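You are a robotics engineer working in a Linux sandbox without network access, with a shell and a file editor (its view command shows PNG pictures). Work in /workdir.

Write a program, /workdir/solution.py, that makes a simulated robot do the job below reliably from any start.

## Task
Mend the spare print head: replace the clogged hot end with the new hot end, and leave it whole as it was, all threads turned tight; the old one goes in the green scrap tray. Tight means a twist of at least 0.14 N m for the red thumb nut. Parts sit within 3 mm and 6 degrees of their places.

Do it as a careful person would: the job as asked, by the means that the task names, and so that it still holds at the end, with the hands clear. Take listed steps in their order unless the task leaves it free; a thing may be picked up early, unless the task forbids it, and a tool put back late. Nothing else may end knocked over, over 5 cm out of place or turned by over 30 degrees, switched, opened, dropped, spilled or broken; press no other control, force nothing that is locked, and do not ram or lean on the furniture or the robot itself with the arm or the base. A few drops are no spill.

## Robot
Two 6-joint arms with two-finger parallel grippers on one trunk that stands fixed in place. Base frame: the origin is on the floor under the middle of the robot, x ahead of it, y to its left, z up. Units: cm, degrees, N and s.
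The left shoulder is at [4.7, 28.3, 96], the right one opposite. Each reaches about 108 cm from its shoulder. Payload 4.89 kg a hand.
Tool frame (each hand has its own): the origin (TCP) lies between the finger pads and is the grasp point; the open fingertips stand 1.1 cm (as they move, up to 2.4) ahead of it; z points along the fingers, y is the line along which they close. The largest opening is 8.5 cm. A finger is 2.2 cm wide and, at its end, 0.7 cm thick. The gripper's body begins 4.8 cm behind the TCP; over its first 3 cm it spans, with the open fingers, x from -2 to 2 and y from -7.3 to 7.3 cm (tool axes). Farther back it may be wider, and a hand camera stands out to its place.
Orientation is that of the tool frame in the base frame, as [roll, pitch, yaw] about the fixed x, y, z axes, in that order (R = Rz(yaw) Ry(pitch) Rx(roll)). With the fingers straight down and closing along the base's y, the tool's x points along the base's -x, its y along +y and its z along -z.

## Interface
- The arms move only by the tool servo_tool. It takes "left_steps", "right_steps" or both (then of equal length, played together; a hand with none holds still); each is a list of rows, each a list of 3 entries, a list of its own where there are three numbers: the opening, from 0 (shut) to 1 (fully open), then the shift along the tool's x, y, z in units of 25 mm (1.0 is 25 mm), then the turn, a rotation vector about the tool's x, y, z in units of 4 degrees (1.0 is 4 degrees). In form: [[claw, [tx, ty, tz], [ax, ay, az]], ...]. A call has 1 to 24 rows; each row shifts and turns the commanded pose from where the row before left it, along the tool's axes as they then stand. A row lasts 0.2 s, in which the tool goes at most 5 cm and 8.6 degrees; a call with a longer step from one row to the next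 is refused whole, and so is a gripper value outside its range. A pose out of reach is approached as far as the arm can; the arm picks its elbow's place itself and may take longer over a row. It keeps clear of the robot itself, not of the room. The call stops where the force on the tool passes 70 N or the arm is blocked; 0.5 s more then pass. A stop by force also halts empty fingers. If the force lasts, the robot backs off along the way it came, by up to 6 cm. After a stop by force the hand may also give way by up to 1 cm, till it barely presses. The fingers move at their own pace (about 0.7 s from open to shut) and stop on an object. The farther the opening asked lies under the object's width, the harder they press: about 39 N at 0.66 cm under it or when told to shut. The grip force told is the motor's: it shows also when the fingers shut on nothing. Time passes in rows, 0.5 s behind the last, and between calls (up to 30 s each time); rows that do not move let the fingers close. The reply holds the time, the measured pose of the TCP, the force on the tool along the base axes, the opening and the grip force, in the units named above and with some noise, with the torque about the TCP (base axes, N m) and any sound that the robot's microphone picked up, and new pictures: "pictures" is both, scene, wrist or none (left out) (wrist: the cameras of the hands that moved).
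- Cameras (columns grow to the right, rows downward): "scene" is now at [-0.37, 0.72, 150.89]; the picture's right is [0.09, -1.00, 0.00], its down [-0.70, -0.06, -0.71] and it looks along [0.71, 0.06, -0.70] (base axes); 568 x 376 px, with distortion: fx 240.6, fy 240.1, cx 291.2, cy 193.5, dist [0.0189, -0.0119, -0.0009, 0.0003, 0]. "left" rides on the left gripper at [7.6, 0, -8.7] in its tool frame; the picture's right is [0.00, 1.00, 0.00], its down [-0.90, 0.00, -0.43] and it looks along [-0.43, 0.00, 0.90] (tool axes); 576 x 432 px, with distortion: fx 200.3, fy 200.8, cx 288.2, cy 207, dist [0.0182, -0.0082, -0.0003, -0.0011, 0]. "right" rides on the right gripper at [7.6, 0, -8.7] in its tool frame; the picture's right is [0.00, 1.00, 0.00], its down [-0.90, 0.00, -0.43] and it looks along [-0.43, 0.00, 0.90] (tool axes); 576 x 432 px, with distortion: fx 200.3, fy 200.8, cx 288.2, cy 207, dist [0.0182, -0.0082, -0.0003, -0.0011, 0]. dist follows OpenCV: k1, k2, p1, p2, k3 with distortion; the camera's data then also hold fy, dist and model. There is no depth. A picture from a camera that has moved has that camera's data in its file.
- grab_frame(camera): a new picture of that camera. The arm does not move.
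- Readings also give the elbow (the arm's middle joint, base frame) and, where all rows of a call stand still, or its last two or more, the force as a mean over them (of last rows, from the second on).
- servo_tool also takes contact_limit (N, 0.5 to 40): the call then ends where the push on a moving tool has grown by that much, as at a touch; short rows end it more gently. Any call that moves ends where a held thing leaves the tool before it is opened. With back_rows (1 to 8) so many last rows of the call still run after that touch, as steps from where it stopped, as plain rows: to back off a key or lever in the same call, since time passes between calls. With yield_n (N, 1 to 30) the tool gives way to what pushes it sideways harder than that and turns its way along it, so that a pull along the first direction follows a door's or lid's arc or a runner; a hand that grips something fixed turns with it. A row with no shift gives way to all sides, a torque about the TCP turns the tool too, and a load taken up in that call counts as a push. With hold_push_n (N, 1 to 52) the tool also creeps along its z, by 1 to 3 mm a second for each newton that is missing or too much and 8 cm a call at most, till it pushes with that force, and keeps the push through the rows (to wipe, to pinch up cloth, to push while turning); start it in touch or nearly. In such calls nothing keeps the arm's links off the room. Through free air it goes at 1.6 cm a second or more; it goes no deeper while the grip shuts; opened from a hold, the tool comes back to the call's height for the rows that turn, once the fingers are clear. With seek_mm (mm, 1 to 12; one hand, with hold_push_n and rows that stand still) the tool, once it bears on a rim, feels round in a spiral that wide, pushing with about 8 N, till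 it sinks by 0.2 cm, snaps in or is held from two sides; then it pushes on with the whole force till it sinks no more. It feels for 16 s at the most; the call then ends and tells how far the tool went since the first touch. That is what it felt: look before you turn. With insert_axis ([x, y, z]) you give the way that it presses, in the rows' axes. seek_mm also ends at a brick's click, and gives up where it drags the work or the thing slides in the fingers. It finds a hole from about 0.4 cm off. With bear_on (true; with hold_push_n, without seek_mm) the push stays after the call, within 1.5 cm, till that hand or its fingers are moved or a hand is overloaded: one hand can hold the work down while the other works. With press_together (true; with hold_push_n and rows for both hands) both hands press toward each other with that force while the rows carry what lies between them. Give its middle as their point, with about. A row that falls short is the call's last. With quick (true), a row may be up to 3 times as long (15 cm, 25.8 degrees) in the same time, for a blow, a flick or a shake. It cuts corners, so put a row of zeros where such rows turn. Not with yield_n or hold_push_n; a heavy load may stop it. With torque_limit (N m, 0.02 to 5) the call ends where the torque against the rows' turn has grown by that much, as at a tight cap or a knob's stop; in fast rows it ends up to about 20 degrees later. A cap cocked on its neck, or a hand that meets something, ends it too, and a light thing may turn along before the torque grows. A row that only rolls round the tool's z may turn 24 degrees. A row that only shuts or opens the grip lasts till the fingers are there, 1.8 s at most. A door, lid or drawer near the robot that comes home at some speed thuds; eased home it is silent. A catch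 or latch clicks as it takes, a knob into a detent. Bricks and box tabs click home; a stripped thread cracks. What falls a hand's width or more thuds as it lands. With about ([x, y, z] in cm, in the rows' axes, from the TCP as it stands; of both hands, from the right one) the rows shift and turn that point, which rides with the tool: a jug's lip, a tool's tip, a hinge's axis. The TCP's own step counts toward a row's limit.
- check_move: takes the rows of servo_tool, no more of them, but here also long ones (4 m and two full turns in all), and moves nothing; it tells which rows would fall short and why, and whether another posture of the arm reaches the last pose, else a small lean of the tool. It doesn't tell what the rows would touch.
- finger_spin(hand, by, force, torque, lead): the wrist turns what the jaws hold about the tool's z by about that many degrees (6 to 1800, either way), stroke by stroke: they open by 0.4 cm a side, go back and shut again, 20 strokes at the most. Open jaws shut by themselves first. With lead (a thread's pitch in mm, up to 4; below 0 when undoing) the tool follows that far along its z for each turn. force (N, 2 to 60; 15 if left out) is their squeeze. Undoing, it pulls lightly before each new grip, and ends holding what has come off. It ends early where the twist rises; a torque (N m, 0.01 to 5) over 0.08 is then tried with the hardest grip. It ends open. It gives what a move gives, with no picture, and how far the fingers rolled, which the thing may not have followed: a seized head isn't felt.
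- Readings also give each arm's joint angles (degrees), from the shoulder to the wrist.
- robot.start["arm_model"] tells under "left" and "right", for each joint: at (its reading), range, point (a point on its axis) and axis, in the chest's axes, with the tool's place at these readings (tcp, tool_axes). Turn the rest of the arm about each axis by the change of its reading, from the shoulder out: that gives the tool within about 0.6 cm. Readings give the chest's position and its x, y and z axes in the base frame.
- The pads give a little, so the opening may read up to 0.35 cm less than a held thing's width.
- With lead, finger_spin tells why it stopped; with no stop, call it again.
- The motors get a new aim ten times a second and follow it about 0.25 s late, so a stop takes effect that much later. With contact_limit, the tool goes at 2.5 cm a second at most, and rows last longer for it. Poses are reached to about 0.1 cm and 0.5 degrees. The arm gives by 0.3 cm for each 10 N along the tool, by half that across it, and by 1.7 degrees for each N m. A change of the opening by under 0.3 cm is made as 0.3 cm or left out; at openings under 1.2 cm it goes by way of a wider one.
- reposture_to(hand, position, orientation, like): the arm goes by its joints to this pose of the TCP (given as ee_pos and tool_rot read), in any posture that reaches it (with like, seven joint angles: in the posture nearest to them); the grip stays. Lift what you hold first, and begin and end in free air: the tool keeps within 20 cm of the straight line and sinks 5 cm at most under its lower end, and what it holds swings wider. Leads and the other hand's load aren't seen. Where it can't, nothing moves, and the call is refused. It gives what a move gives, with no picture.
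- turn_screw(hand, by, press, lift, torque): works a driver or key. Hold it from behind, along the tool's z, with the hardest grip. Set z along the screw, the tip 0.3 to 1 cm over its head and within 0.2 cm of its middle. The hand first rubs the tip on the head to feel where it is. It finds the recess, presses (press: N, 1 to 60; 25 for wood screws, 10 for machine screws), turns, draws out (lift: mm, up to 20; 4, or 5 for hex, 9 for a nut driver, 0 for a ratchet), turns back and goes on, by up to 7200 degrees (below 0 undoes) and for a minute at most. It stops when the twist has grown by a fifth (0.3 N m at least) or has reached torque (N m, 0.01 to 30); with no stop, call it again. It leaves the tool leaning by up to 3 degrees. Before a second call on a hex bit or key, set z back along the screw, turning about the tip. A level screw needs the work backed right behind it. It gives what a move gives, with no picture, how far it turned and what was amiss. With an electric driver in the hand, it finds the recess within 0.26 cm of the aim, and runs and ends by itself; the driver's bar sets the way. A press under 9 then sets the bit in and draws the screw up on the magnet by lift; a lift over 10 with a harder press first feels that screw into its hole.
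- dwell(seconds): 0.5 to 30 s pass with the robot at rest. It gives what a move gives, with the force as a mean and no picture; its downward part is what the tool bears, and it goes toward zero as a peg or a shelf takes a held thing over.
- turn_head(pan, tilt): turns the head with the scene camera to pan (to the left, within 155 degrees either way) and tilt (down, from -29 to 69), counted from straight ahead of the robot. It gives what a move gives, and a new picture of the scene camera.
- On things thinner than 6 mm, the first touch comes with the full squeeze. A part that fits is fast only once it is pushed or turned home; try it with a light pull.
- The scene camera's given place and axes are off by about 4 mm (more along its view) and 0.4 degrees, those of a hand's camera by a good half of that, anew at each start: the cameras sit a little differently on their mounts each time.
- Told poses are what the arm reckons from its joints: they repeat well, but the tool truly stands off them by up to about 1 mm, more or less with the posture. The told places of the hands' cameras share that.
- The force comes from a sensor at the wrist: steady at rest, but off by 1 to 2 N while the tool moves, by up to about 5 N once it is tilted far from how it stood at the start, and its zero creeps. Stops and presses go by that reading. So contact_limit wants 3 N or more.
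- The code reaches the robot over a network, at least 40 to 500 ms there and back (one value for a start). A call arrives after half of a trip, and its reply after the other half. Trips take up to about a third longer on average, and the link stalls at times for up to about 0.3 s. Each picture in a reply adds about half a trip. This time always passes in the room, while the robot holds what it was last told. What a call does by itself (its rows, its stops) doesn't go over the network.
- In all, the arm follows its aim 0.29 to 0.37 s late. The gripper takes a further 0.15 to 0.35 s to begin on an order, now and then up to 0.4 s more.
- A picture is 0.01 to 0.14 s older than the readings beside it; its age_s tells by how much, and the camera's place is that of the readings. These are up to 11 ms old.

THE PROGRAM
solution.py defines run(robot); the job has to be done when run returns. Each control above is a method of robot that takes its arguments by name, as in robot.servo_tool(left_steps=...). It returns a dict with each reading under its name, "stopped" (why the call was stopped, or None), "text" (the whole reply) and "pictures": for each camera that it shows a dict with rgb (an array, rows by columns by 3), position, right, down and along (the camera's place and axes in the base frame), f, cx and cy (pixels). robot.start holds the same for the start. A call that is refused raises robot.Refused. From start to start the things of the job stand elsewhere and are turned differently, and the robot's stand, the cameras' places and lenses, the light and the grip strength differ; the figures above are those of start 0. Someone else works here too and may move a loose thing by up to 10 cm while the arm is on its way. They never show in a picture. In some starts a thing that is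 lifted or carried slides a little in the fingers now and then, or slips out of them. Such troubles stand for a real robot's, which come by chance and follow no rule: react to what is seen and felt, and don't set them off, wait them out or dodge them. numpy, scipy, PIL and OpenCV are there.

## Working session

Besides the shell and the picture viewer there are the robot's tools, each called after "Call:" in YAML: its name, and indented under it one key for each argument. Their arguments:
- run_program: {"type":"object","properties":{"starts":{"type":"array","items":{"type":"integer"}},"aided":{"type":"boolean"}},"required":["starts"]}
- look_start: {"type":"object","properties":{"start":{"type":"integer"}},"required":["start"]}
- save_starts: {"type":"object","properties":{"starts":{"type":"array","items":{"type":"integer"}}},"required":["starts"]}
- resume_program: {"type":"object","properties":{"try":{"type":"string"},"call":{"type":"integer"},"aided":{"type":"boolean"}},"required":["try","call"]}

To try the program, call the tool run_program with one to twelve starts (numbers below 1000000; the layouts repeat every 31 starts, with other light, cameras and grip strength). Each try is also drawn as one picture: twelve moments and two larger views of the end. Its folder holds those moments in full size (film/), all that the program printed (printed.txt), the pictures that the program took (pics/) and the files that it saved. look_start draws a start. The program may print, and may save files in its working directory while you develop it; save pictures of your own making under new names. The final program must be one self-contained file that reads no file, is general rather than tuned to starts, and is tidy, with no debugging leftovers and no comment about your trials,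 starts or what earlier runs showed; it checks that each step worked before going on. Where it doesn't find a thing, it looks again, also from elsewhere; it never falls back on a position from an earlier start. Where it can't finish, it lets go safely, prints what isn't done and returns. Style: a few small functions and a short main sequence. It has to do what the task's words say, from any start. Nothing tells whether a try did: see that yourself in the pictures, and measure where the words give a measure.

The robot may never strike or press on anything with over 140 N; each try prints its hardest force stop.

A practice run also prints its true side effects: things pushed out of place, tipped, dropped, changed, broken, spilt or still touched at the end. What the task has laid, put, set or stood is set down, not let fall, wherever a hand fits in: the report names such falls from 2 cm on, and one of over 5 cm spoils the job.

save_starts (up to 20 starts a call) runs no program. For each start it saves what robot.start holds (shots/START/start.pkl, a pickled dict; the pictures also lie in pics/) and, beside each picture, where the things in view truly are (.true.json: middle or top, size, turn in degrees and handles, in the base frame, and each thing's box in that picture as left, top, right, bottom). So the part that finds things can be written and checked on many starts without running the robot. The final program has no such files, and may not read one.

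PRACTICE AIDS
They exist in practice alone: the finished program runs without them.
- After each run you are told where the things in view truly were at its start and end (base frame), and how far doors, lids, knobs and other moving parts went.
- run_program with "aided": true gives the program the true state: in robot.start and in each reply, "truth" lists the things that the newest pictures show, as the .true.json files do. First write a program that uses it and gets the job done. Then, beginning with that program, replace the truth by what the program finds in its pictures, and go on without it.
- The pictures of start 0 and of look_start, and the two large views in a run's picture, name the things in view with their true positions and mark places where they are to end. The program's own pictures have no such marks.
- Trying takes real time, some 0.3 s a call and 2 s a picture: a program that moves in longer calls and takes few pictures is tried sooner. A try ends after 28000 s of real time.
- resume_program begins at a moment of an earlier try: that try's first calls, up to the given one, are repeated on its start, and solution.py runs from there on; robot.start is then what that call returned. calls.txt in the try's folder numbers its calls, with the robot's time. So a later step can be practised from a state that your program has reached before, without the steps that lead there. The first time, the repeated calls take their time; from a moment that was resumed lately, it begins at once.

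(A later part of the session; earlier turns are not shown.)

Call:
run_program:
  starts: [34,37,38,43,9,23,41,47,52,35,0,5]
  aided: true

```text
start 34: the program ran to its end; ended at 816 s after 374 calls; force stops 0; side effects: none; picture: runs/027_start34/film.png
truly, at the start (base frame, cm): spare print head middle [81.0, -7.6, 83.0], turned -17.0 degrees; new hot end middle [89.3, 2.8, 81.1], turned -87.0 degrees; fan shroud middle [82.6, -8.1, 83.6], turned -17.0 degrees; red thumb nut middle [81.5, -11.5, 85.7], turned -17.0 degrees; red thumb nut middle [83.6, -4.6, 85.7], turned -17.0 degrees; green scrap tray top [72.1, 7.8, 80.4], turned -45.0 degrees; green scrap tray middle [72.1, 7.8, 81.1], turned -45.0 degrees; cross screwdriver middle [73.5, 42.5, 92.5], turned 39.0 degrees; red spare gear middle [81.3, 22.7, 80.7], turned -5.0 degrees
truly, at the end (base frame, cm): spare print head middle [81.1, -7.8, 83.0], turned -14.0 degrees; new hot end middle [83.3, -8.3, 83.0], turned -14.0 degrees; fan shroud middle [82.7, -8.1, 83.6], turned -14.0 degrees; red thumb nut middle [81.8, -11.7, 85.7], turned -155.0 degrees; red thumb nut middle [83.6, -4.7, 85.7], turned -165.0 degrees; clogged hot end middle [72.5, 7.4, 81.5], turned -45.0 degrees; green scrap tray top [72.1, 7.8, 80.4], turned -45.0 degrees; wiping cloth middle [56.1, 58.7, 91.3], its own corners [[39.0, 58.9, 91.3], [55.2, 42.1, 91.4], [72.3, 58.3, 91.3], [56.2, 75.1, 91.3]], 100% lying open; cross screwdriver middle [73.5, 42.5, 92.5], turned 39.0 degrees
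truly, parts that move: dryer heat dial turns from 0 (shut) to 240 (open) degrees: 0 at the start, 0 to 0 on the way, 0 at the end; dryer start button slides from 0 (shut) to 2 (open) mm: -0 at the start, -0 to -0 on the way, -0 at the end
calls 374 time 816.2 cpu 25

start 37: the program ran to its end; ended at 677 s after 311 calls; force stops 0; side effects: none; picture: runs/027_start37/film.png
truly, at the start (base frame, cm): spare print head middle [79.1, -8.0, 83.0], turned -16.0 degrees; new hot end middle [94.2, -12.1, 81.1], turned -6.0 degrees; fan shroud middle [80.7, -8.5, 83.6], turned -16.0 degrees; red thumb nut middle [79.8, -11.9, 85.7], turned -16.0 degrees; red thumb nut middle [81.7, -5.0, 85.7], turned -16.0 degrees; clogged hot end middle [81.3, -8.6, 83.0], turned -16.0 degrees; green scrap tray top [65.1, 7.8, 80.4], turned -45.0 degrees; cross screwdriver middle [66.5, 42.4, 92.5], turned 39.0 degrees; green scrap tray middle [65.1, 7.8, 81.1], turned -45.0 degrees; red spare gear middle [74.2, 22.6, 80.7], turned -5.0 degrees; blue spare gear middle [80.6, 21.2, 80.7], turned -25.0 degrees; yellow filament offcut middle [81.4, 26.3, 80.1], turned -37.0 degrees; yellow spare gear middle [81.3, 14.8, 80.7], turned -45.0 degrees; wiping cloth middle [49.1, 58.7, 91.3], its own corners [[32.0, 58.9, 91.3], [48.1, 42.1, 91.4], [65.2, 58.3, 91.3], [49.1, 75.1, 91.3]], 100% lying open
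truly, at the end (base frame, cm): spare print head middle [79.0, -8.1, 83.0], turned -14.0 degrees; new hot end middle [81.2, -8.6, 83.0], turned -15.0 degrees; fan shroud middle [85.4, -11.8, 84.0], turned -105.0 degrees; red thumb nut middle [82.2, 3.2, 81.1], turned 24.0 degrees; red thumb nut middle [79.5, -18.4, 81.1], turned 37.0 degrees; clogged hot end middle [65.5, 7.3, 81.5], turned -45.0 degrees; green scrap tray top [65.1, 7.8, 80.4], turned -45.0 degrees; cross screwdriver middle [66.5, 42.4, 92.5], turned 39.0 degrees; wiping cloth middle [49.1, 58.7, 91.3], its own corners [[32.0, 58.9, 91.3], [48.1, 42.1, 91.4], [65.2, 58.3, 91.3], [49.1, 75.1, 91.3]], 100% lying open
truly, parts that move: dryer start button slides from 0 (shut) to 2 (open) mm: -0 at the start, -0 to -0 on the way, -0 at the end; dryer heat dial turns from 0 (shut) to 240 (open) degrees: 0 at the start, 0 to 0 on the way, 0 at the end
take off: the fan shroud found nothing flat to stand on
take off: the fan shroud slipped out of the fingers
put on: the fan shroud does not go into its seat
put on: the fan shroud slipped out of the fingers
put on: the fan shroud was not found
put on: the fan shroud was not found
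put on: the fan shroud was not found
Not done: ['put_on', 'put_on', 'tighten', 'put_on', 'tighten']
calls 311 time 677.2 cpu 37

start 38: the program ran to its end; ended at 771 s after 357 calls; force stops 0; side effects: none; picture: runs/027_start38/film.png
truly, at the start (base frame, cm): spare print head middle [81.9, -8.1, 83.0], turned -49.0 degrees; new hot end middle [98.6, -16.9, 81.1], turned 180.0 degrees; fan shroud middle [83.0, -9.4, 83.6], turned -49.0 degrees; red thumb nut middle [80.3, -11.7, 85.7], turned -49.0 degrees; red thumb nut middle [85.7, -7.0, 85.7], turned -49.0 degrees; clogged hot end middle [83.4, -9.8, 83.0], turned -49.0 degrees; green scrap tray top [68.6, 4.3, 80.4], turned -45.0 degrees; cross screwdriver middle [70.0, 38.9, 92.5], turned 39.0 degrees; green scrap tray middle [68.6, 4.3, 81.1], turned -45.0 degrees; red spare gear middle [77.8, 19.1, 80.7], turned -5.0 degrees; blue spare gear middle [84.1, 17.7, 80.7], turned -25.0 degrees; yellow spare gear middle [84.8, 11.3, 80.7], turned -45.0 degrees; wiping cloth middle [52.6, 55.2, 91.3], its own corners [[35.5, 55.4, 91.3], [51.6, 38.6, 91.4], [68.8, 54.8, 91.3], [52.6, 71.6, 91.3]], 100% lying open
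truly, at the end (base frame, cm): spare print head middle [81.7, -8.4, 83.0], turned -45.0 degrees; new hot end middle [83.3, -10.0, 83.0], turned -45.0 degrees; fan shroud middle [82.8, -9.6, 83.6], turned -45.0 degrees; red thumb nut middle [80.4, -12.1, 85.7], turned 169.0 degrees; red thumb nut middle [85.4, -7.1, 85.7], turned 178.0 degrees; clogged hot end middle [68.9, 3.9, 81.5], turned -45.0 degrees; green scrap tray top [68.6, 4.3, 80.4], turned -45.0 degrees; wiping cloth middle [52.6, 55.2, 91.3], its own corners [[35.5, 55.4, 91.3], [51.6, 38.6, 91.4], [68.8, 54.8, 91.3], [52.6, 71.6, 91.3]], 100% lying open; cross screwdriver middle [70.0, 38.9, 92.5], turned 39.0 degrees
truly, parts that move: dryer start button slides from 0 (shut) to 2 (open) mm: -0 at the start, -0 to -0 on the way, -0 at the end; dryer heat dial turns from 0 (shut) to 240 (open) degrees: 0 at the start, 0 to 0 on the way, 0 at the end
calls 357 time 770.6 cpu 23

start 43: the program ran to its end; ended at 729 s after 333 calls; force stops 0; side effects: none; picture: runs/027_start43/film.png
truly, at the start (base frame, cm): spare print head middle [82.1, -5.5, 83.0], turned -27.0 degrees; new hot end middle [97.2, -9.6, 81.1], turned -47.0 degrees; fan shroud middle [83.6, -6.3, 83.6], turned -27.0 degrees; red thumb nut middle [82.0, -9.5, 85.7], turned -27.0 degrees; red thumb nut middle [85.3, -3.1, 85.7], turned -27.0 degrees; clogged hot end middle [84.1, -6.6, 83.0], turned -27.0 degrees; green scrap tray top [72.1, 7.8, 80.4], turned -45.0 degrees; green scrap tray middle [72.1, 7.8, 81.1], turned -45.0 degrees; cross screwdriver middle [73.5, 42.5, 92.5], turned 39.0 degrees; red spare gear middle [81.3, 22.7, 80.7], turned -5.0 degrees
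truly, at the end (base frame, cm): spare print head middle [82.1, -5.6, 83.0], turned -27.0 degrees; new hot end middle [84.1, -6.5, 83.0], turned -27.0 degrees; fan shroud middle [101.9, -25.0, 82.0], turned -46.0 degrees; red thumb nut middle [68.7, -2.1, 81.1], turned 17.0 degrees; red thumb nut middle [81.5, -15.9, 81.1], turned 10.0 degrees; clogged hot end middle [72.5, 7.4, 81.5], turned -45.0 degrees; green scrap tray top [72.1, 7.8, 80.4], turned -45.0 degrees; wiping cloth middle [56.1, 58.7, 91.3], its own corners [[39.0, 58.9, 91.3], [55.2, 42.1, 91.4], [72.3, 58.3, 91.3], [56.2, 75.1, 91.3]], 100% lying open; cross screwdriver middle [73.5, 42.5, 92.5], turned 39.0 degrees
truly, parts that move: dryer heat dial turns from 0 (shut) to 240 (open) degrees: 0 at the start, 0 to 0 on the way, 0 at the end; dryer start button slides from 0 (shut) to 2 (open) mm: -0 at the start, -0 to -0 on the way, -0 at the end
put on: the fan shroud is not seen between the fingers
put on: the fan shroud slipped out of the fingers
put on: the fan shroud was not found
put on: the fan shroud was not found
put on: the fan shroud was not found
Not done: ['put_on', 'put_on', 'tighten', 'put_on', 'tighten']
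calls 333 time 728.4 cpu 41

start 9: the program ran to its end; ended at 864 s after 385 calls; force stops 0; side effects: none; picture: runs/027_start9/film.png
truly, at the start (base frame, cm): spare print head middle [82.6, 3.7, 83.0], turned -50.0 degrees; new hot end middle [95.5, -9.6, 81.1], turned -176.0 degrees; fan shroud middle [83.6, 2.5, 83.6], turned -50.0 degrees; red thumb nut middle [80.9, 0.2, 85.7], turned -50.0 degrees; red thumb nut middle [86.4, 4.8, 85.7], turned -50.0 degrees; green scrap tray top [65.1, 14.8, 80.4], turned -45.0 degrees; cross screwdriver middle [66.5, 49.5, 92.5], turned 39.0 degrees; green scrap tray middle [65.1, 14.8, 81.1], turned -45.0 degrees; red spare gear middle [74.2, 29.7, 80.7], turned -5.0 degrees
truly, at the end (base frame, cm): spare print head middle [83.0, 4.0, 83.0], turned -49.0 degrees; new hot end middle [84.5, 2.3, 83.0], turned -49.0 degrees; fan shroud middle [84.1, 2.9, 83.6], turned -49.0 degrees; red thumb nut middle [81.3, 0.4, 85.7], turned 174.0 degrees; red thumb nut middle [86.8, 5.1, 85.7], turned 164.0 degrees; clogged hot end middle [65.4, 14.6, 81.5], turned -45.0 degrees; green scrap tray top [65.1, 14.8, 80.4], turned -45.0 degrees; cross screwdriver middle [66.5, 49.5, 92.5], turned 39.0 degrees; wiping cloth middle [49.1, 65.8, 91.3], its own corners [[32.0, 66.0, 91.3], [48.1, 49.2, 91.4], [65.2, 65.4, 91.3], [49.1, 82.2, 91.3]], 100% lying open
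truly, parts that move: dryer start button slides from 0 (shut) to 2 (open) mm: -0 at the start, -0 to -0 on the way, -0 at the end; dryer heat dial turns from 0 (shut) to 240 (open) degrees: 0 at the start, 0 to 0 on the way, 0 at the end
calls 385 time 863.5 cpu 26

start 23: the program ran to its end; ended at 672 s after 323 calls; force stops 0; side effects: none; picture: runs/027_start23/film.png
truly, at the start (base frame, cm): spare print head middle [83.8, 7.3, 83.0], turned -11.0 degrees; new hot end middle [96.9, -6.7, 81.1], turned 0.0 degrees; fan shroud middle [85.4, 7.0, 83.6], turned -11.0 degrees; red thumb nut middle [84.7, 3.5, 85.7], turned -11.0 degrees; red thumb nut middle [86.1, 10.6, 85.7], turned -11.0 degrees; clogged hot end middle [86.0, 6.9, 83.0], turned -11.0 degrees; green scrap tray top [68.6, 18.4, 80.4], turned -45.0 degrees; green scrap tray middle [68.6, 18.4, 81.1], turned -45.0 degrees; cross screwdriver middle [70.0, 53.0, 92.5], turned 39.0 degrees; red spare gear middle [77.8, 33.2, 80.7], turned -5.0 degrees; blue spare gear middle [84.1, 31.8, 80.7], turned -25.0 degrees; yellow spare gear middle [84.9, 25.5, 80.7], turned -45.0 degrees
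truly, at the end (base frame, cm): spare print head middle [83.2, 6.9, 83.0], turned 11.0 degrees; new hot end middle [85.4, 7.3, 83.0], turned 11.0 degrees; fan shroud middle [83.2, -6.6, 82.0], turned 45.0 degrees; red thumb nut middle [78.8, 23.9, 81.1], turned -29.0 degrees; red thumb nut middle [75.4, -1.4, 81.1], turned 19.0 degrees; clogged hot end middle [69.1, 17.9, 81.5], turned -45.0 degrees; green scrap tray top [68.6, 18.4, 80.4], turned -45.0 degrees; cross screwdriver middle [70.0, 53.0, 92.5], turned 39.0 degrees; wiping cloth middle [52.6, 69.3, 91.3], its own corners [[35.5, 69.5, 91.3], [51.6, 52.7, 91.4], [68.8, 68.9, 91.3], [52.7, 85.7, 91.3]], 100% lying open
truly, parts that move: dryer heat dial turns from 0 (shut) to 240 (open) degrees: 0 at the start, 0 to 0 on the way, 0 at the end; dryer start button slides from 0 (shut) to 2 (open) mm: -0 at the start, -0 to -0 on the way, -0 at the end
put on: the fan shroud is not seen between the fingers
put on: the fan shroud is not seen between the fingers
put on: the fan shroud is not seen between the fingers
put on: the fan shroud is not seen between the fingers
put on: the fan shroud is not seen between the fingers
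Not done: ['put_on', 'put_on', 'tighten', 'put_on', 'tighten']
calls 323 time 671.9 cpu 27

start 41: the program ran to its end; ended at 693 s after 350 calls; force stops 0; side effects: none; picture: runs/027_start41/film.png
truly, at the start (base frame, cm): spare print head middle [81.9, -2.2, 83.0], turned -49.0 degrees; new hot end middle [93.8, -12.4, 81.1], turned -4.0 degrees; fan shroud middle [82.9, -3.5, 83.6], turned -49.0 degrees; red thumb nut middle [80.2, -5.8, 85.7], turned -49.0 degrees; red thumb nut middle [85.7, -1.1, 85.7], turned -49.0 degrees; clogged hot end middle [83.3, -3.9, 83.0], turned -49.0 degrees; green scrap tray top [68.6, 11.3, 80.4], turned -45.0 degrees; cross screwdriver middle [70.0, 46.0, 92.5], turned 39.0 degrees; green scrap tray middle [68.6, 11.3, 81.1], turned -45.0 degrees; red spare gear middle [77.8, 26.2, 80.7], turned -5.0 degrees; blue spare gear middle [84.1, 24.8, 80.7], turned -25.0 degrees; yellow spare gear middle [84.8, 18.4, 80.7], turned -45.0 degrees; yellow filament offcut middle [85.0, 29.9, 80.1], turned -37.0 degrees; wiping cloth middle [52.6, 62.3, 91.3], its own corners [[35.5, 62.5, 91.3], [51.6, 45.7, 91.4], [68.8, 61.9, 91.3], [52.6, 78.7, 91.3]], 100% lying open
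truly, at the end (base frame, cm): spare print head middle [80.8, -3.1, 83.0], turned -45.0 degrees; new hot end middle [83.4, -7.3, 83.1], turned -8.0 degrees; fan shroud middle [86.8, -16.8, 82.0], turned -143.0 degrees; red thumb nut middle [78.4, -12.6, 81.1], turned 7.0 degrees; red thumb nut middle [67.8, -0.8, 81.1], turned -22.0 degrees; clogged hot end middle [69.0, 11.0, 81.5], turned -45.0 degrees; green scrap tray top [68.6, 11.3, 80.4], turned -45.0 degrees; cross screwdriver middle [70.0, 46.0, 92.5], turned 39.0 degrees; wiping cloth middle [52.6, 62.3, 91.3], its own corners [[35.5, 62.5, 91.3], [51.6, 45.7, 91.4], [68.8, 61.9, 91.3], [52.6, 78.7, 91.3]], 100% lying open
truly, parts that move: dryer start button slides from 0 (shut) to 2 (open) mm: -0 at the start, -0 to -0 on the way, -0 at the end; dryer heat dial turns from 0 (shut) to 240 (open) degrees: 0 at the start, 0 to 0 on the way, 0 at the end
put on: the new hot end slipped out of the fingers
put on: the new hot end was not found
put on: the new hot end was not found
put on: the new hot end was not found
put on: the new hot end was not found
Not done: ['put_on', 'put_on', 'put_on', 'tighten', 'put_on', 'tighten']
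calls 350 time 693.1 cpu 78

start 47: the program ran to its end; ended at 767 s after 362 calls; force stops 0; side effects: none; picture: runs/027_start47/film.png
truly, at the start (base frame, cm): spare print head middle [76.3, 3.3, 83.0], turned -38.0 degrees; new hot end middle [66.6, -5.2, 81.1], turned 137.0 degrees; fan shroud middle [77.6, 2.3, 83.6], turned -38.0 degrees; red thumb nut middle [75.3, -0.5, 85.7], turned -38.0 degrees; red thumb nut middle [79.8, 5.2, 85.7], turned -38.0 degrees; clogged hot end middle [78.0, 2.0, 83.0], turned -38.0 degrees; green scrap tray top [61.5, 11.3, 80.4], turned -45.0 degrees; cross screwdriver middle [62.9, 46.0, 92.5], turned 39.0 degrees; red spare gear middle [70.7, 26.2, 80.7], turned -5.0 degrees; wiping cloth middle [45.5, 62.2, 91.3], its own corners [[28.5, 62.5, 91.3], [44.6, 45.6, 91.4], [61.7, 61.8, 91.3], [45.6, 78.6, 91.3]], 100% lying open; blue spare gear middle [77.1, 24.7, 80.7], turned -25.0 degrees; yellow spare gear middle [77.8, 18.4, 80.7], turned -45.0 degrees; green scrap tray middle [61.5, 11.3, 81.1], turned -45.0 degrees; M6 brass nut middle [74.8, 73.4, 99.8], turned 3.0 degrees; dryer heat dial middle [88.8, 21.7, 84.2], turned to 0.0 degrees (shut 0.0, open 240.0); dryer lid middle [98.7, 37.9, 92.0], turned to -0.0 degrees (shut 0.0, open 92.0)
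truly, at the end (base frame, cm): spare print head middle [76.9, 3.7, 83.0], turned -38.0 degrees; new hot end middle [78.6, 2.4, 83.0], turned -38.0 degrees; fan shroud middle [78.2, 2.6, 83.6], turned -38.0 degrees; red thumb nut middle [76.0, -0.2, 85.7], turned -171.0 degrees; red thumb nut middle [80.4, 5.5, 85.7], turned -171.0 degrees; clogged hot end middle [62.0, 11.1, 81.5], turned -45.0 degrees; green scrap tray top [61.5, 11.3, 80.4], turned -45.0 degrees; cross screwdriver middle [62.9, 46.0, 92.5], turned 39.0 degrees; wiping cloth middle [45.5, 62.2, 91.3], its own corners [[28.5, 62.5, 91.3], [44.6, 45.6, 91.4], [61.7, 61.8, 91.3], [45.6, 78.6, 91.3]], 100% lying open
truly, parts that move: dryer heat dial turns from 0 (shut) to 240 (open) degrees: 0 at the start, 0 to 0 on the way, 0 at the end; dryer lid turns from 0 (shut) to 92 (open) degrees: -0 at the start, -0 to -0 on the way, -0 at the end; dryer start button slides from 0 (shut) to 2 (open) mm: -0 at the start, -0 to -0 on the way, -0 at the end
calls 362 time 767.3 cpu 22

start 52: the program ran to its end; ended at 786 s after 361 calls; force stops 0; side effects: none; picture: runs/027_start52/film.png
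truly, at the start (base frame, cm): spare print head middle [81.1, -19.3, 83.0], turned -7.0 degrees; new hot end middle [79.0, -1.4, 81.1], turned 124.0 degrees; fan shroud middle [82.8, -19.5, 83.6], turned -7.0 degrees; red thumb nut middle [82.3, -23.0, 85.7], turned -7.0 degrees; red thumb nut middle [83.2, -15.9, 85.7], turned -7.0 degrees; clogged hot end middle [83.4, -19.6, 83.0], turned -7.0 degrees; green scrap tray top [61.5, 4.3, 80.4], turned -45.0 degrees; green scrap tray middle [61.5, 4.3, 81.1], turned -45.0 degrees; cross screwdriver middle [62.9, 38.9, 92.5], turned 39.0 degrees; red spare gear middle [70.7, 19.1, 80.7], turned -5.0 degrees; yellow spare gear middle [77.8, 11.3, 80.7], turned -45.0 degrees; blue spare gear middle [77.1, 17.7, 80.7], turned -25.0 degrees; yellow filament offcut middle [77.9, 22.8, 80.1], turned -37.0 degrees; dryer heat dial middle [88.8, 14.6, 84.2], turned to 0.0 degrees (shut 0.0, open 240.0); printed case lid middle [85.9, 5.3, 80.8], turned -41.0 degrees
truly, at the end (base frame, cm): spare print head middle [81.0, -19.0, 83.0], turned -14.0 degrees; new hot end middle [83.2, -19.6, 83.0], turned -14.0 degrees; fan shroud middle [82.6, -19.5, 83.6], turned -15.0 degrees; red thumb nut middle [81.7, -22.9, 85.7], turned -150.0 degrees; red thumb nut middle [83.5, -15.9, 85.7], turned -147.0 degrees; clogged hot end middle [61.9, 3.9, 81.5], turned -45.0 degrees; green scrap tray top [61.5, 4.3, 80.4], turned -45.0 degrees; cross screwdriver middle [62.9, 38.9, 92.5], turned 39.0 degrees; wiping cloth middle [45.5, 55.2, 91.3], its own corners [[28.4, 55.4, 91.3], [44.6, 38.6, 91.4], [61.7, 54.8, 91.3], [45.6, 71.6, 91.3]], 100% lying open; top drawer middle [51.3, 58.4, 77.9], slid to 0.0 (shut 0.0, open 44.5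)
truly, parts that move: dryer heat dial turns from 0 (shut) to 240 (open) degrees: 0 at the start, 0 to 0 on the way, 0 at the end; top drawer slides from 0 (shut) to 445 (open) mm: 0 at the start, 0 to 0 on the way, 0 at the end; dryer start button slides from 0 (shut) to 2 (open) mm: -0 at the start, -0 to -0 on the way, -0 at the end
calls 361 time 785.6 cpu 24

start 35: the program ran to its end; ended at 805 s after 370 calls; force stops 0; side effects: none; picture: runs/027_start35/film.png
truly, at the start (base frame, cm): spare print head middle [81.5, 10.6, 83.0], turned 20.0 degrees; new hot end middle [74.0, 0.9, 81.1], turned -46.0 degrees; fan shroud middle [83.1, 11.1, 83.6], turned 20.0 degrees; red thumb nut middle [84.3, 7.7, 85.7], turned 20.0 degrees; red thumb nut middle [81.9, 14.5, 85.7], turned 20.0 degrees; clogged hot end middle [83.6, 11.3, 83.0], turned 20.0 degrees; green scrap tray top [65.1, 21.9, 80.4], turned -45.0 degrees; green scrap tray middle [65.1, 21.9, 81.1], turned -45.0 degrees; cross screwdriver middle [66.5, 56.6, 92.5], turned 39.0 degrees; red spare gear middle [74.2, 36.8, 80.7], turned -5.0 degrees
truly, at the end (base frame, cm): spare print head middle [80.4, 10.5, 83.0], turned 26.0 degrees; new hot end middle [82.4, 11.4, 83.0], turned 25.0 degrees; fan shroud middle [81.9, 11.2, 83.6], turned 26.0 degrees; red thumb nut middle [83.5, 8.0, 85.7], turned -125.0 degrees; red thumb nut middle [80.3, 14.4, 85.7], turned -104.0 degrees; clogged hot end middle [65.4, 21.4, 81.5], turned -45.0 degrees; green scrap tray top [65.1, 21.9, 80.4], turned -45.0 degrees; cross screwdriver middle [66.5, 56.6, 92.5], turned 39.0 degrees; green scrap tray middle [65.1, 21.9, 81.1], turned -45.0 degrees; wiping cloth middle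 [49.1, 72.8, 91.3], its own corners [[32.0, 73.1, 91.3], [48.1, 56.3, 91.4], [65.2, 72.4, 91.3], [49.1, 89.2, 91.3]], 100% lying open
truly, parts that move: dryer start button slides from 0 (shut) to 2 (open) mm: -0 at the start, -0 to -0 on the way, -0 at the end; dryer heat dial turns from 0 (shut) to 240 (open) degrees: 0 at the start, 0 to 0 on the way, 0 at the end
put on: the fingers did not shut on the new hot end
calls 370 time 805.0 cpu 25

start 0: the program ran to its end; ended at 765 s after 357 calls; force stops 0; side effects: none; picture: runs/027_start0/film.png
truly, at the start (base frame, cm): spare print head middle [74.9, -3.9, 83.0], turned -62.0 degrees; new hot end middle [87.7, -9.8, 81.1], turned 175.0 degrees; fan shroud middle [75.7, -5.4, 83.6], turned -62.0 degrees; red thumb nut middle [72.5, -7.1, 85.7], turned -62.0 degrees; red thumb nut middle [78.8, -3.7, 85.7], turned -62.0 degrees; clogged hot end middle [75.9, -5.9, 83.0], turned -62.0 degrees; green scrap tray top [61.5, 11.3, 80.4], turned -45.0 degrees; cross screwdriver middle [62.9, 46.0, 92.5], turned 39.0 degrees; green scrap tray middle [61.5, 11.3, 81.1], turned -45.0 degrees; red spare gear middle [70.7, 26.2, 80.7], turned -5.0 degrees; blue spare gear middle [77.1, 24.7, 80.7], turned -25.0 degrees; yellow spare gear middle [77.8, 18.4, 80.7], turned -45.0 degrees; yellow filament offcut middle [77.9, 29.9, 80.1], turned -37.0 degrees; dryer heat dial middle [88.8, 21.7, 84.2], turned to 0.0 degrees (shut 0.0, open 240.0); wiping cloth middle [45.5, 62.2, 91.3], its own corners [[28.5, 62.5, 91.3], [44.6, 45.6, 91.4], [61.7, 61.8, 91.3], [45.6, 78.6, 91.3]], 100% lying open; printed case lid middle [85.9, 12.4, 80.8], turned -41.0 degrees
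truly, at the end (base frame, cm): spare print head middle [74.5, -4.3, 83.0], turned -61.0 degrees; new hot end middle [75.6, -6.3, 83.0], turned -60.0 degrees; fan shroud middle [75.3, -5.8, 83.6], turned -61.0 degrees; red thumb nut middle [72.2, -7.5, 85.7], turned 171.0 degrees; red thumb nut middle [78.5, -4.1, 85.7], turned 163.0 degrees; clogged hot end middle [62.0, 11.0, 81.5], turned -45.0 degrees; green scrap tray top [61.5, 11.3, 80.4], turned -45.0 degrees; cross screwdriver middle [62.9, 46.0, 92.5], turned 39.0 degrees; wiping cloth middle [45.5, 62.2, 91.3], its own corners [[28.5, 62.5, 91.3], [44.6, 45.6, 91.4], [61.7, 61.8, 91.3], [45.6, 78.6, 91.3]], 100% lying open
truly, parts that move: dryer heat dial turns from 0 (shut) to 240 (open) degrees: 0 at the start, 0 to 0 on the way, 0 at the end; dryer start button slides from 0 (shut) to 2 (open) mm: -0 at the start, -0 to -0 on the way, -0 at the end
calls 357 time 765.1 cpu 23

start 5: the program ran to its end; ended at 931 s after 363 calls; force stops 0; side effects: none; picture: runs/027_start5/film.png
truly, at the start (base frame, cm): spare print head middle [87.9, -9.1, 83.0], turned -60.0 degrees; new hot end middle [74.8, -11.8, 81.1], turned 171.0 degrees; fan shroud middle [88.7, -10.5, 83.6], turned -60.0 degrees; red thumb nut middle [85.6, -12.3, 85.7], turned -60.0 degrees; red thumb nut middle [91.9, -8.8, 85.7], turned -60.0 degrees; clogged hot end middle [89.0, -11.1, 83.0], turned -60.0 degrees; green scrap tray top [68.6, 4.3, 80.4], turned -45.0 degrees; cross screwdriver middle [70.0, 38.9, 92.5], turned 39.0 degrees; green scrap tray middle [68.6, 4.3, 81.1], turned -45.0 degrees; red spare gear middle [77.8, 19.1, 80.7], turned -5.0 degrees; blue spare gear middle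 [84.1, 17.7, 80.7], turned -25.0 degrees; yellow spare gear middle [84.8, 11.3, 80.7], turned -45.0 degrees; yellow filament offcut middle [85.0, 22.8, 80.1], turned -37.0 degrees; wiping cloth middle [52.6, 55.2, 91.3], its own corners [[35.5, 55.4, 91.3], [51.6, 38.6, 91.4], [68.8, 54.8, 91.3], [52.6, 71.6, 91.3]], 100% lying open
truly, at the end (base frame, cm): spare print head middle [84.3, -10.9, 83.0], turned -58.0 degrees; new hot end middle [85.5, -12.9, 83.0], turned -58.0 degrees; fan shroud middle [85.2, -12.4, 83.6], turned -58.0 degrees; red thumb nut middle [82.1, -14.2, 85.7], turned 159.0 degrees; red thumb nut middle [88.2, -10.4, 85.7], turned 174.0 degrees; clogged hot end middle [68.9, 3.9, 81.5], turned -45.0 degrees; green scrap tray top [68.6, 4.3, 80.4], turned -45.0 degrees; wiping cloth middle [52.6, 55.2, 91.3], its own corners [[35.5, 55.4, 91.3], [51.6, 38.6, 91.4], [68.8, 54.8, 91.3], [52.6, 71.6, 91.3]], 100% lying open; cross screwdriver middle [70.0, 38.9, 92.5], turned 39.0 degrees
truly, parts that move: dryer start button slides from 0 (shut) to 2 (open) mm: -0 at the start, -0 to -0 on the way, -0 at the end; dryer heat dial turns from 0 (shut) to 240 (open) degrees: 0 at the start, 0 to 0 on the way, 0 at the end
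calls 363 time 931.2 cpu 24
```

```bash
cd /workdir && cat dev/wrap.py && cat dev/tr.sh dev/lg.sh dev/sum.sh && dev/tr.sh 027_start37 1 22 6
```

```text
# ================= development wrapper =================
import pickle, time, traceback
np.set_printoptions(precision=2, suppress=True, linewidth=220)
_LOG = []
def log(*a):
    _LOG.append(' '.join(str(np.round(x, 3)) if isinstance(x, (float, np.floating)) else str(x) for x in a))
class Proxy:
    def __init__(s, robot):
        s.r = robot; s.start = robot.start; s.n = 0; s.T = {}; s.Refused = robot.Refused; s.t = 0; s.pics = []; s.last = None
        s.truth(robot.start)
    def note(s, *a):
        k = max(i for i, l in enumerate(_LOG[-12:], max(len(_LOG) - 12, 0)) if l.startswith('#'))
        _LOG[k] += ' '.join(map(str, a))
    def truth(s, r):
        seen = []
        for t in r.get('truth') or []:
            if 'centre' not in t: continue
            v = (tuple(t['centre']), t.get('yaw'), t.get('tilt'))
            if t['name'] == 'red thumb nut': seen.append(v); continue
            if t['name'] in s.T and s.T[t['name']] != v: log('   TRUTH', t['name'], s.T[t['name']], '->', v)
            elif t['name'] not in s.T and t['name'] in ('spare print head', 'new hot end', 'green scrap tray'): log('   TRUTH', t['name'], v)
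            s.T[t['name']] = v
        if seen and any(v not in s.T.get('nuts', []) for v in seen): log('   TRUTH nuts', seen); s.T['nuts'] = seen
    def __getattr__(s, name):
        def call(**kw):
            r = getattr(s.r, name)(**kw); s.n += 1
            if name == 'grab_frame':
                log('#%d pic %s' % (s.n, kw['camera']))
            else:
                side = 'left' if 'left_steps' in kw else 'right'
                rows = kw.get(side + '_steps', [])
                o = {k: v for k, v in kw.items() if 'steps' not in k}
                text = r['text']; extra = [l for l in text.split('\n') if any(w in l.lower() for w in ('sound', 'hear', 'short', 'reach', 'felt', 'seek', 'sank'))]
                s.t = r['time']; s.last = np.array(r[side + '_ee_pos'])
                log('#%d t%.1f %s n%d' % (s.n, r['time'], side[0], len(rows)), o or '', r[side + '_ee_pos'], r[side + '_tool_rot'], 'j6', r[side + '_joint angles'][-1], 'w', r[side + '_width'], 'F', r[side + '_force'], 'Mz', r[side + '_moment'][2], r['stopped'] or '', extra or '')
            s.truth(r)
            return r
        return call
_run = run
def run(robot):
    p = Proxy(robot); t0 = time.process_time()
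    try:
        _run(p)
    except Exception:
        print(traceback.format_exc()[-1500:]); log(traceback.format_exc())
    finally:
        open('log.txt', 'w').write('\n'.join(_LOG) + '\n')
        print('calls', p.n, 'time', p.t, 'cpu', round(time.process_time() - t0))
#!/bin/bash
# tr.sh RUN k before after : log round the k-th TROUBLE
n=$(grep -n 'TROUBLE' /workdir/runs/$1/log.txt | sed -n "$2p" | cut -d: -f1); sed -n "$((n-$3)),$((n+$4))p" /workdir/runs/$1/log.txt | grep -v "^${X:-cand}" | sed "s/np.float64//g; s/array//g; s/  */ /g; s/{'contact_limit': /cl/; s/stopped in row/STOP/; s/ (\(right\|left\) hand)//" | cut -c1-${W:-170}
#!/bin/bash
# usage: lg.sh RUN from to  : compact log between call numbers
grep -v '^cand' /workdir/runs/$1/log.txt | awk -v a=$2 -v b=$3 '/^#/{n=substr($1,2)+0} n>=a&&n<=b' | grep -v "${4:-TRUTH \(fan\|clog\|nuts\)}" | sed "s/stopped in row/STOP/; s/(\(right\|left\) hand)//; s/: the force on the tool changed.*/ force/; s/{.contact_limit.: /cl/; s/np.float64//g; s/array//g" | cut -c1-${W:-200}
#!/bin/bash
for d in "$@"; do echo "== $d"; grep -h '^\(TROUBLE\|calibrate\|drag\|place\|seat\|seek\|nut_height\|slide\|settled\)' $d/log.txt | sed 's/np.float64//g; s/array//g; s/  */ /g' | tr '\n' ';' | cut -c1-${W:-1500}; echo; done
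#160 pic right
drift [-0.07 -0.05 -0.03] aim [-0.01 0.01 0. ]
place fan shroud 41.24 [ 90.85 -22.28 80. 234.76] (90, 0) 4.077
#161 t379.7 r n18 [77.75, -7.72, 91.5] [179.8, -0.3, -14.3] j6 -149.8 w 8.51 F [-0.4, 0.2, 0.4] Mz 0.0 aim [-0.01 -0.03 0. ]
#162 pic right
drift [-0.05 0.04 0.04] aim [-0.01 -0.01 0. ]
inspect print head [ 80.66 -8.45 80. -14.19] [0.97, 0.97, 0.97, 0.97]
#163 t384.4 r n13 [80.68, -8.48, 92.72] [-179.9, 0.0, 75.6] j6 119.2 w 5.18 F [0.0, 0.2, 0.1] Mz 0.0 aim [-0.02 0.03 -0.04]
#164 t388.8 r n17 cl3.5} [80.7, -8.5, 86.84] [180.0, 0.1, 75.7] j6 119.0 w 5.18 F [0.6, 0.3, 0.3] Mz 0.0 aim [-0.04 0.05 0.14]
#165 t391.0 r n1 [80.7, -8.5, 86.87] [180.0, 0.1, 75.7] j6 119.1 w 4.0 F [0.3, -0.3, 0.8] Mz 0.01 aim [ 0. 0. -0.03]
 TRUTH fan shroud ((80.6, -8.4, 83.6), -14.0, 0) -> ((80.7, -8.5, 83.6), -14.0, 0)
#166 t393.8 r n9 cl5.0} [80.66, -8.47, 87.85] [180.0, 0.0, 75.7] j6 119.1 w 3.97 F [0.4, 0.0, -0.3] Mz 0.0 aim [ 0.04 -0.03 -0.01]
 TRUTH fan shroud ((80.7, -8.5, 83.6), -14.0, 0) -> ((80.7, -8.4, 83.7), -14.0, 0)
#167 t395.4 r n3 [80.69, -8.47, 92.62] [180.0, 0.0, 75.7] j6 119.1 w 3.97 F [0.1, 0.2, -1.0] Mz -0.01 aim [-0.01 -0.01 -0.06]
 TRUTH fan shroud ((80.7, -8.4, 83.7), -14.0, 0) -> ((80.7, -8.4, 88.5), -14.0, 0)
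#168 t400.2 r n19 [90.86, -22.28, 92.58] [-179.8, 0.2, -35.0] j6 -140.9 w 3.97 F [0.1, 0.0, -0.4] Mz -0.01 aim [-0.01 -0. 0.1 ]
 TRUTH fan shroud ((80.7, -8.4, 88.5), -14.0, 0) -> ((90.9, -22.3, 88.5), -125.0, 0)
#169 t404.2 r n15 cl3.5} [90.9, -22.28, 86.15] [-179.9, 0.2, -35.0] j6 -140.9 w 3.97 F [0.3, 0.2, 0.1] Mz 0.02 aim [-0.05 -0. -0.03]
 TRUTH fan shroud ((90.9, -22.3, 88.5), -125.0, 0) -> ((90.9, -22.3, 82.0), -125.0, 0)
#170 t405.8 r n14 cl3.5} [90.92, -22.28, 86.15] [-179.8, 0.1, -35.0] j6 -140.8 w 3.97 F [0.3, 0.3, 1.1] Mz 0.02 STOP 4: the force on the tool changed by as much as was as
set_down True 0.83
TROUBLE the fan shroud found nothing flat to stand on
STEP take_off fan shroud
#171 t407.6 r n4 [90.91, -22.19, 92.5] [179.7, -0.1, -35.0] j6 -140.6 w 0.0 F [0.4, 0.1, -0.2] Mz 0.01 STOP 4: the held thing left the tool; the commanded pose is now the
 TRUTH fan shroud ((90.9, -22.3, 82.0), -125.0, 0) -> ((90.8, -23.0, 82.0), -115.0, 0)
TROUBLE the fan shroud slipped out of the fingers
STEP take_off fan shroud
#172 t410.6 r n9 [93.17, -24.03, 91.52] [179.4, 0.9, 145.1] j6 37.9 w 8.51 F [0.1, 0.2, -0.1] Mz -0.01 aim [ 0.03 0.05 -0.02]
```

```bash
cd /workdir && dev/tr.sh 027_start37 3 24 8; echo ======; dev/tr.sh 027_start43 1 16 14
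```

```text
#214 t503.6 r n21 cl3.5} [90.72, -22.93, 85.43] [-179.8, -0.1, -25.0] j6 -151.2 w 5.82 F [0.5, 0.1, 0.2] Mz 0.0 aim [ 0.01 -0.05 -0.05]
#215 t506.2 r n1 [90.72, -22.92, 85.46] [-179.8, -0.1, -25.0] j6 -151.2 w 4.0 F [0.6, -0.1, 0.1] Mz 0.02 aim [ 0. -0.03 -0.05]
#216 t508.0 r n4 [90.75, -22.96, 92.74] [179.6, -0.1, -25.0] j6 -151.1 w 4.0 F [-0.3, -0.5, -0.4] Mz -0.01 aim [-0.03 0.01 -0.04]
 TRUTH fan shroud ((90.7, -22.9, 82.0), -115.0, 0) -> ((90.8, -23.0, 89.3), -115.0, 1)
#217 pic right
drift [-0.1 0.03 0.03] aim [-0.01 0. -0.02]
grip_error fan shroud [ 0.08 -0.01 0. ] [0.98, 0.97, 0.89, 0.96]
#218 t513.5 r n20 [80.6, -8.44, 92.73] [180.0, -0.1, 75.7] j6 119.0 w 4.0 F [0.2, -0.3, -0.5] Mz 0.01 aim [ 0.04 -0.06 -0.05]
 TRUTH fan shroud ((90.8, -23.0, 89.3), -115.0, 1) -> ((80.6, -8.4, 89.3), -14.0, 0)
#219 pic right
drift [-0.04 -0.04 0.04] aim [ 0.02 -0.03 -0.02]
follow [0. 0.05 0. 0.05] [0.9, 0.86, 0.96, 0.39]
grip_error fan shroud [ 0.07 -0.01 0. ] [0.86, 0.96, 0.39, 0.95]
#220 t515.6 r n3 cl3.5} [80.64, -8.56, 91.85] [180.0, -0.1, 75.7] j6 119.0 w 4.0 F [0.6, -0.1, -0.3] Mz 0.0 aim [-0.04 0.02 -0.04]
 TRUTH fan shroud ((80.6, -8.4, 89.3), -14.0, 0) -> ((80.6, -8.5, 88.1), -14.0, 0)
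settled [ 0.04 -0.02 4.79]
#221 t521.6 r n24 cl4.0} [80.62, -8.53, 87.36] [179.9, -0.2, 75.7] j6 119.0 w 4.0 F [0.2, 0.3, 0.5] Mz 0.01 STOP 24: the force on the tool changed by as much as was asked
 TRUTH fan shroud ((80.6, -8.5, 88.1), -14.0, 0) -> ((80.6, -8.4, 83.6), -14.0, 0)
seat fan shroud [0.02 0.01 0.3 ]
#222 t524.5 r n10 {'hold_push_n': 8} [80.67, -8.5, 87.36] [179.9, -0.3, 75.8] j6 118.9 w 4.0 F [1.7, 0.0, 5.8] Mz 0.04 aim [-0.05 -0.03 0. ]
 TRUTH fan shroud ((80.6, -8.4, 83.6), -14.0, 0) -> ((80.7, -8.4, 83.6), -14.0, 0)
#223 t525.7 r n1 [80.71, -8.55, 87.37] [-179.8, 0.2, 75.8] j6 119.0 w 4.0 F [-0.9, -0.6, 2.6] Mz 0.01 aim [-0.04 0.05 -0.01]
 TRUTH fan shroud ((80.7, -8.4, 83.6), -14.0, 0) -> ((80.6, -8.5, 83.6), -14.0, 1)
push fan shroud [ 0.11 -0.01 0.31]
TROUBLE the fan shroud does not go into its seat
STEP put_on fan shroud
#224 t527.3 r n3 [80.69, -8.57, 92.69] [-179.7, 0.4, 75.8] j6 119.0 w 4.0 F [0.1, -0.2, -0.9] Mz -0.01 aim [0. 0.04 0.06]
 TRUTH fan shroud ((80.6, -8.5, 83.6), -14.0, 1) -> ((80.7, -8.5, 88.9), -14.0, 1)
#225 t531.4 r n20 [86.29, -16.57, 92.62] [179.9, 0.1, -20.3] j6 -151.3 w 0.0 F [-0.2, -0.2, -0.2] Mz 0.01 STOP 17: the held thing left the tool; the commanded pose is now
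 TRUTH fan shroud ((80.7, -8.5, 88.9), -14.0, 1) -> ((85.4, -11.8, 84.0), -105.0, 32)
TROUBLE the fan shroud slipped out of the fingers
STEP put_on fan shroud
#226 t533.2 r n4 [77.72, -7.7, 91.55] [179.8, -0.2, -14.1] j6 -149.9 w 8.48 F [0.0, 0.5, -0.1] Mz 0.01 aim [ 0.01 -0.01 -0.05]
======
grip fan shroud (90, 0)
#233 t541.7 r n1 [90.71, -17.36, 92.52] [180.0, 0.3, -134.7] j6 -37.8 w 5.85 F [-0.3, -0.1, 0.2] Mz 0.02 aim [0.03 0. 0.03]
#234 t546.9 r n21 cl3.5} [90.73, -17.34, 85.15] [-180.0, -0.2, -134.7] j6 -37.8 w 5.85 F [-0.3, -0.3, 0.4] Mz 0.03 aim [ 0.01 -0.02 0.1 ]
#235 t549.4 r n1 [90.73, -17.34, 85.18] [-180.0, -0.2, -134.7] j6 -37.8 w 3.99 F [-0.3, -0.4, 0.5] Mz 0.03 aim [ 0. -0.01 0.02]
 TRUTH fan shroud ((90.8, -17.4, 82.0), 136.0, 0) -> ((90.7, -17.4, 82.0), 136.0, 0)
#236 t551.2 r n4 [90.76, -17.32, 92.44] [179.9, -0.2, -134.7] j6 -37.8 w 3.99 F [-0.8, 0.0, -0.4] Mz 0.02 aim [-0.03 -0.03 0.06]
 TRUTH fan shroud ((90.7, -17.4, 82.0), 136.0, 0) -> ((90.8, -17.4, 89.3), 136.0, 0)
#237 pic right
drift [ 0.01 -0.01 -0. ] aim [-0.01 -0.01 0.03]
grip_error fan shroud [-0.02 0.03 0. ] [0.97, 0.97, 0.97, 0.98]
#238 t555.6 r n14 [83.55, -6.25, 92.52] [-179.9, 0.1, 63.1] j6 132.6 w 3.99 F [-0.2, -0.3, 0.0] Mz 0.02 aim [ 0.01 -0.03 0.03]
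 TRUTH fan shroud ((90.8, -17.4, 89.3), 136.0, 0) -> ((83.6, -6.3, 89.4), -27.0, 0)
#239 pic right
drift [0.04 0.04 0.01] aim [ 0. -0.02 0.02]
follow [0.03 0.03 0. 0.01] [0.95, 0.74, 0.96, 0.37]
grip_error fan shroud None [0.74, 0.96, 0.37, 0.66]
TROUBLE the fan shroud is not seen between the fingers
STEP put_on fan shroud
#240 t560.0 r n14 [90.8, -17.35, 92.57] [-179.9, 0.0, -134.3] j6 -38.2 w 2.47 F [-0.4, 0.1, 0.0] Mz 0.03 STOP 14: the held thing left the tool; the commanded pose is now 
 TRUTH fan shroud ((83.6, -6.3, 89.4), -27.0, 0) -> ((101.4, -24.2, 82.8), -33.0, 158)
TROUBLE the fan shroud slipped out of the fingers
STEP put_on fan shroud
#241 t561.9 r n1 [90.78, -17.34, 92.58] [-179.8, -0.1, -134.2] j6 -38.2 w 3.27 F [-0.1, -0.1, -0.2] Mz 0.02 aim [ 0.02 -0.01 -0.01]
 TRUTH fan shroud ((101.4, -24.2, 82.8), -33.0, 158) -> ((101.9, -25.0, 82.0), -46.0, 180)
#242 t564.9 r n10 [80.84, -4.89, 91.4] [179.9, -0.1, -26.6] j6 -136.2 w 8.51 F [-0.6, -0.4, 0.3] Mz 0.03 aim [ 0.07 -0.01 -0.03]
#243 pic right
drift [ 0.05 -0. 0.01] aim [ 0.04 -0.01 -0.01]
inspect print head [ 83.57 -6.27 79.87 -26.77] [0.97, 0.97, 0.98, 0.98]
#244 t568.9 r n10 [92.32, -15.29, 91.35] [-178.3, 2.2, -134.0] j6 -37.3 w 8.51 F [0.1, 0.0, -0.1] Mz 0.0 aim [-0.01 -0. 0.02]
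#245 pic right
```

```bash
cd /workdir && dev/tr.sh 027_start41 1 16 8; echo ======; dev/tr.sh 027_start23 1 14 3; dev/tr.sh 027_start35 1 8 4
```

```text
drift [ 0.01 -0.06 0.01] aim [0. 0.03 0. ]
inspect new hot end [ 93.25 -12.31 79.99 355. ] [0.99, 0.99, 0.99, 0.8]
grip new hot end (0.0, 12)
#207 t426.9 r n2 [92.75, -12.24, 90.65] [-180.0, -12.0, -4.9] j6 -164.0 w 3.84 F [0.4, -0.4, 0.2] Mz -0.02 aim [ 0. -0.02 0.02]
#208 t431.9 r n21 cl3.5} [92.82, -12.22, 83.43] [-180.0, -12.0, -4.9] j6 -164.0 w 3.84 F [0.1, 0.2, 0.8] Mz -0.01 aim [-0.07 -0.04 -0.06]
#209 t433.4 r n1 [92.82, -12.22, 83.43] [-180.0, -12.0, -4.9] j6 -164.0 w 2.39 F [0.1, 0.2, 0.9] Mz -0.02 aim [-0.03 -0.02 -0.03]
 TRUTH new hot end ((93.8, -12.4, 81.1), -4.0, 0) -> ((93.8, -12.3, 81.1), -5.0, 0)
#210 t434.9 r n4 [92.81, -12.23, 90.71] [-180.0, -12.0, -4.9] j6 -164.0 w 2.39 F [-0.1, 0.6, -0.9] Mz -0.05 aim [-0.02 -0.01 -0.01]
 TRUTH new hot end ((93.8, -12.3, 81.1), -5.0, 0) -> ((93.8, -12.3, 88.4), -5.0, 0)
#211 pic right
drift [-0. -0.02 -0.01] aim [-0.01 -0.01 -0.01]
grip_error new hot end [ 0.01 -0.02 0. ] [0.99, 0.99, 0.8, 0.79]
#212 t437.2 r n6 [81.63, -3.93, 90.69] [-179.9, -12.1, -44.7] j6 -115.1 w 0.0 F [0.0, 0.5, -0.6] Mz -0.02 STOP 6: the held thing left the tool; the commanded pose is now 
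 TRUTH spare print head ((80.8, -3.0, 83.0), -45.0, 0) -> ((80.8, -3.1, 83.0), -45.0, 0)
 TRUTH new hot end ((93.8, -12.3, 88.4), -5.0, 0) -> ((83.4, -7.3, 83.1), -8.0, 100)
TROUBLE the new hot end slipped out of the fingers
STEP put_on new hot end
#213 t439.0 r n2 [79.92, -2.14, 91.52] [-179.8, 0.2, -44.6] j6 -116.3 w 8.49 F [-0.2, 0.5, 0.4] Mz 0.03 aim [-0.06 0.03 -0.03]
#214 pic right
drift [-0.03 -0.06 0. ] aim [-0.03 0.01 -0.02]
inspect print head [ 81.96 -4.25 79.99 315.39] [0.99, 0.89, 0.99, 0.99]
#215 t440.7 r n1 [79.8, -2.16, 91.42] [-179.9, 0.1, -44.6] j6 -116.3 w 8.49 F [0.6, -0.5, 0.2] Mz -0.01 aim [0.02 0.03 0.07]
#216 pic right
======
#246 t519.3 l n1 [82.9, -6.4, 92.79] [180.0, 6.0, 135.0] j6 -21.7 w 5.83 F [0.5, 0.2, -0.1] Mz 0.02 aim [-0.04 0.03 -0.03]
#247 t524.2 l n21 cl3.5} [82.83, -6.36, 85.34] [180.0, 6.0, 135.0] j6 -21.8 w 5.83 F [0.3, 0.6, 0.2] Mz 0.0 aim [ 0.03 -0.01 0.12]
#248 t526.4 l n1 [82.83, -6.36, 85.36] [180.0, 6.0, 135.0] j6 -21.8 w 4.0 F [0.0, 0.6, 0.3] Mz 0.01 aim [ 0.02 -0. 0.04]
#249 t527.9 l n4 [82.78, -6.36, 92.71] [180.0, 5.9, 135.0] j6 -21.8 w 4.0 F [0.5, 0.4, -0.9] Mz -0.04 aim [ 0.07 -0. -0.01]
 TRUTH fan shroud ((83.1, -6.6, 82.0), 45.0, 0) -> ((83.1, -6.6, 89.3), 45.0, 0)
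#250 pic left
drift [-0.06 -0. -0.07] aim [ 0.03 -0. -0. ]
grip_error fan shroud [-0.06 -0.07 0. ] [0.99, 0.96, 0.97, 0.96]
#251 t530.4 l n6 [84.62, 7.47, 92.71] [-180.0, 6.0, 100.7] j6 -66.0 w 4.0 F [-0.5, 0.5, -0.9] Mz 0.01 aim [ 0.06 -0.02 0.05]
 TRUTH fan shroud ((83.1, -6.6, 89.3), 45.0, 0) -> ((84.7, 7.1, 89.4), 11.0, 0)
#252 pic left
drift [-0.1 -0.02 -0.01] aim [ 0.03 -0.01 0.03]
follow [ 0.01 0.02 0. -0.03] [0.99, 0.64, 0.98, 0.4]
grip_error fan shroud None [0.64, 0.98, 0.4, 0.68]
TROUBLE the fan shroud is not seen between the fingers
STEP put_on fan shroud
#253 t532.5 l n6 [82.87, -6.33, 92.77] [180.0, 6.1, 135.1] j6 -21.7 w 4.0 F [0.0, 0.9, -0.8] Mz -0.01 aim [-0.01 -0.04 -0.01]
 TRUTH fan shroud ((84.7, 7.1, 89.4), 11.0, 0) -> ((83.2, -6.6, 89.4), 45.0, 0)
drift [-0.18 0.15 0.01] aim [ 0.01 0. -0. ]
inspect new hot end [ 73.47 1.31 79.9 -45. ] [0.98, 0.98, 0.97, 0.8]
grip new hot end (0.0, 0)
#197 t408.8 l n1 [73.43, 1.33, 90.36] [179.7, -0.2, -44.9] j6 156.3 w 3.81 F [-0.3, -0.1, -0.2] Mz 0.01 aim [ 0.04 -0.02 0.04]
#198 t413.8 l n21 cl3.5} [73.49, 1.29, 83.01] [-180.0, 0.2, -44.9] j6 156.4 w 3.81 F [0.1, -0.4, -0.3] Mz 0.01 aim [-0.02 0.02 0.09]
 TRUTH new hot end ((74.0, 0.9, 81.1), -46.0, 0) -> ((76.7, -4.9, 81.1), -46.0, 0)
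#199 t415.3 l n1 [73.49, 1.28, 83.01] [-180.0, 0.2, -44.9] j6 156.4 w 0.0 F [0.0, -0.4, -0.1] Mz 0.01 aim [-0.01 0.02 0.05]
TROUBLE the fingers did not shut on the new hot end
STEP put_on new hot end
#200 t416.8 l n4 [73.47, 1.33, 90.56] [-180.0, 0.1, -44.9] j6 156.4 w 0.0 F [0.1, 0.2, -1.0] Mz -0.03 aim [ 0.01 -0.03 -0.02]
#201 t420.9 l n17 [79.76, 9.88, 91.37] [179.8, 0.3, 27.1] j6 -139.1 w 8.5 F [0.0, -1.2, -0.1] Mz -0.02 aim [-0. 0.01 0.03]
#202 pic left
```

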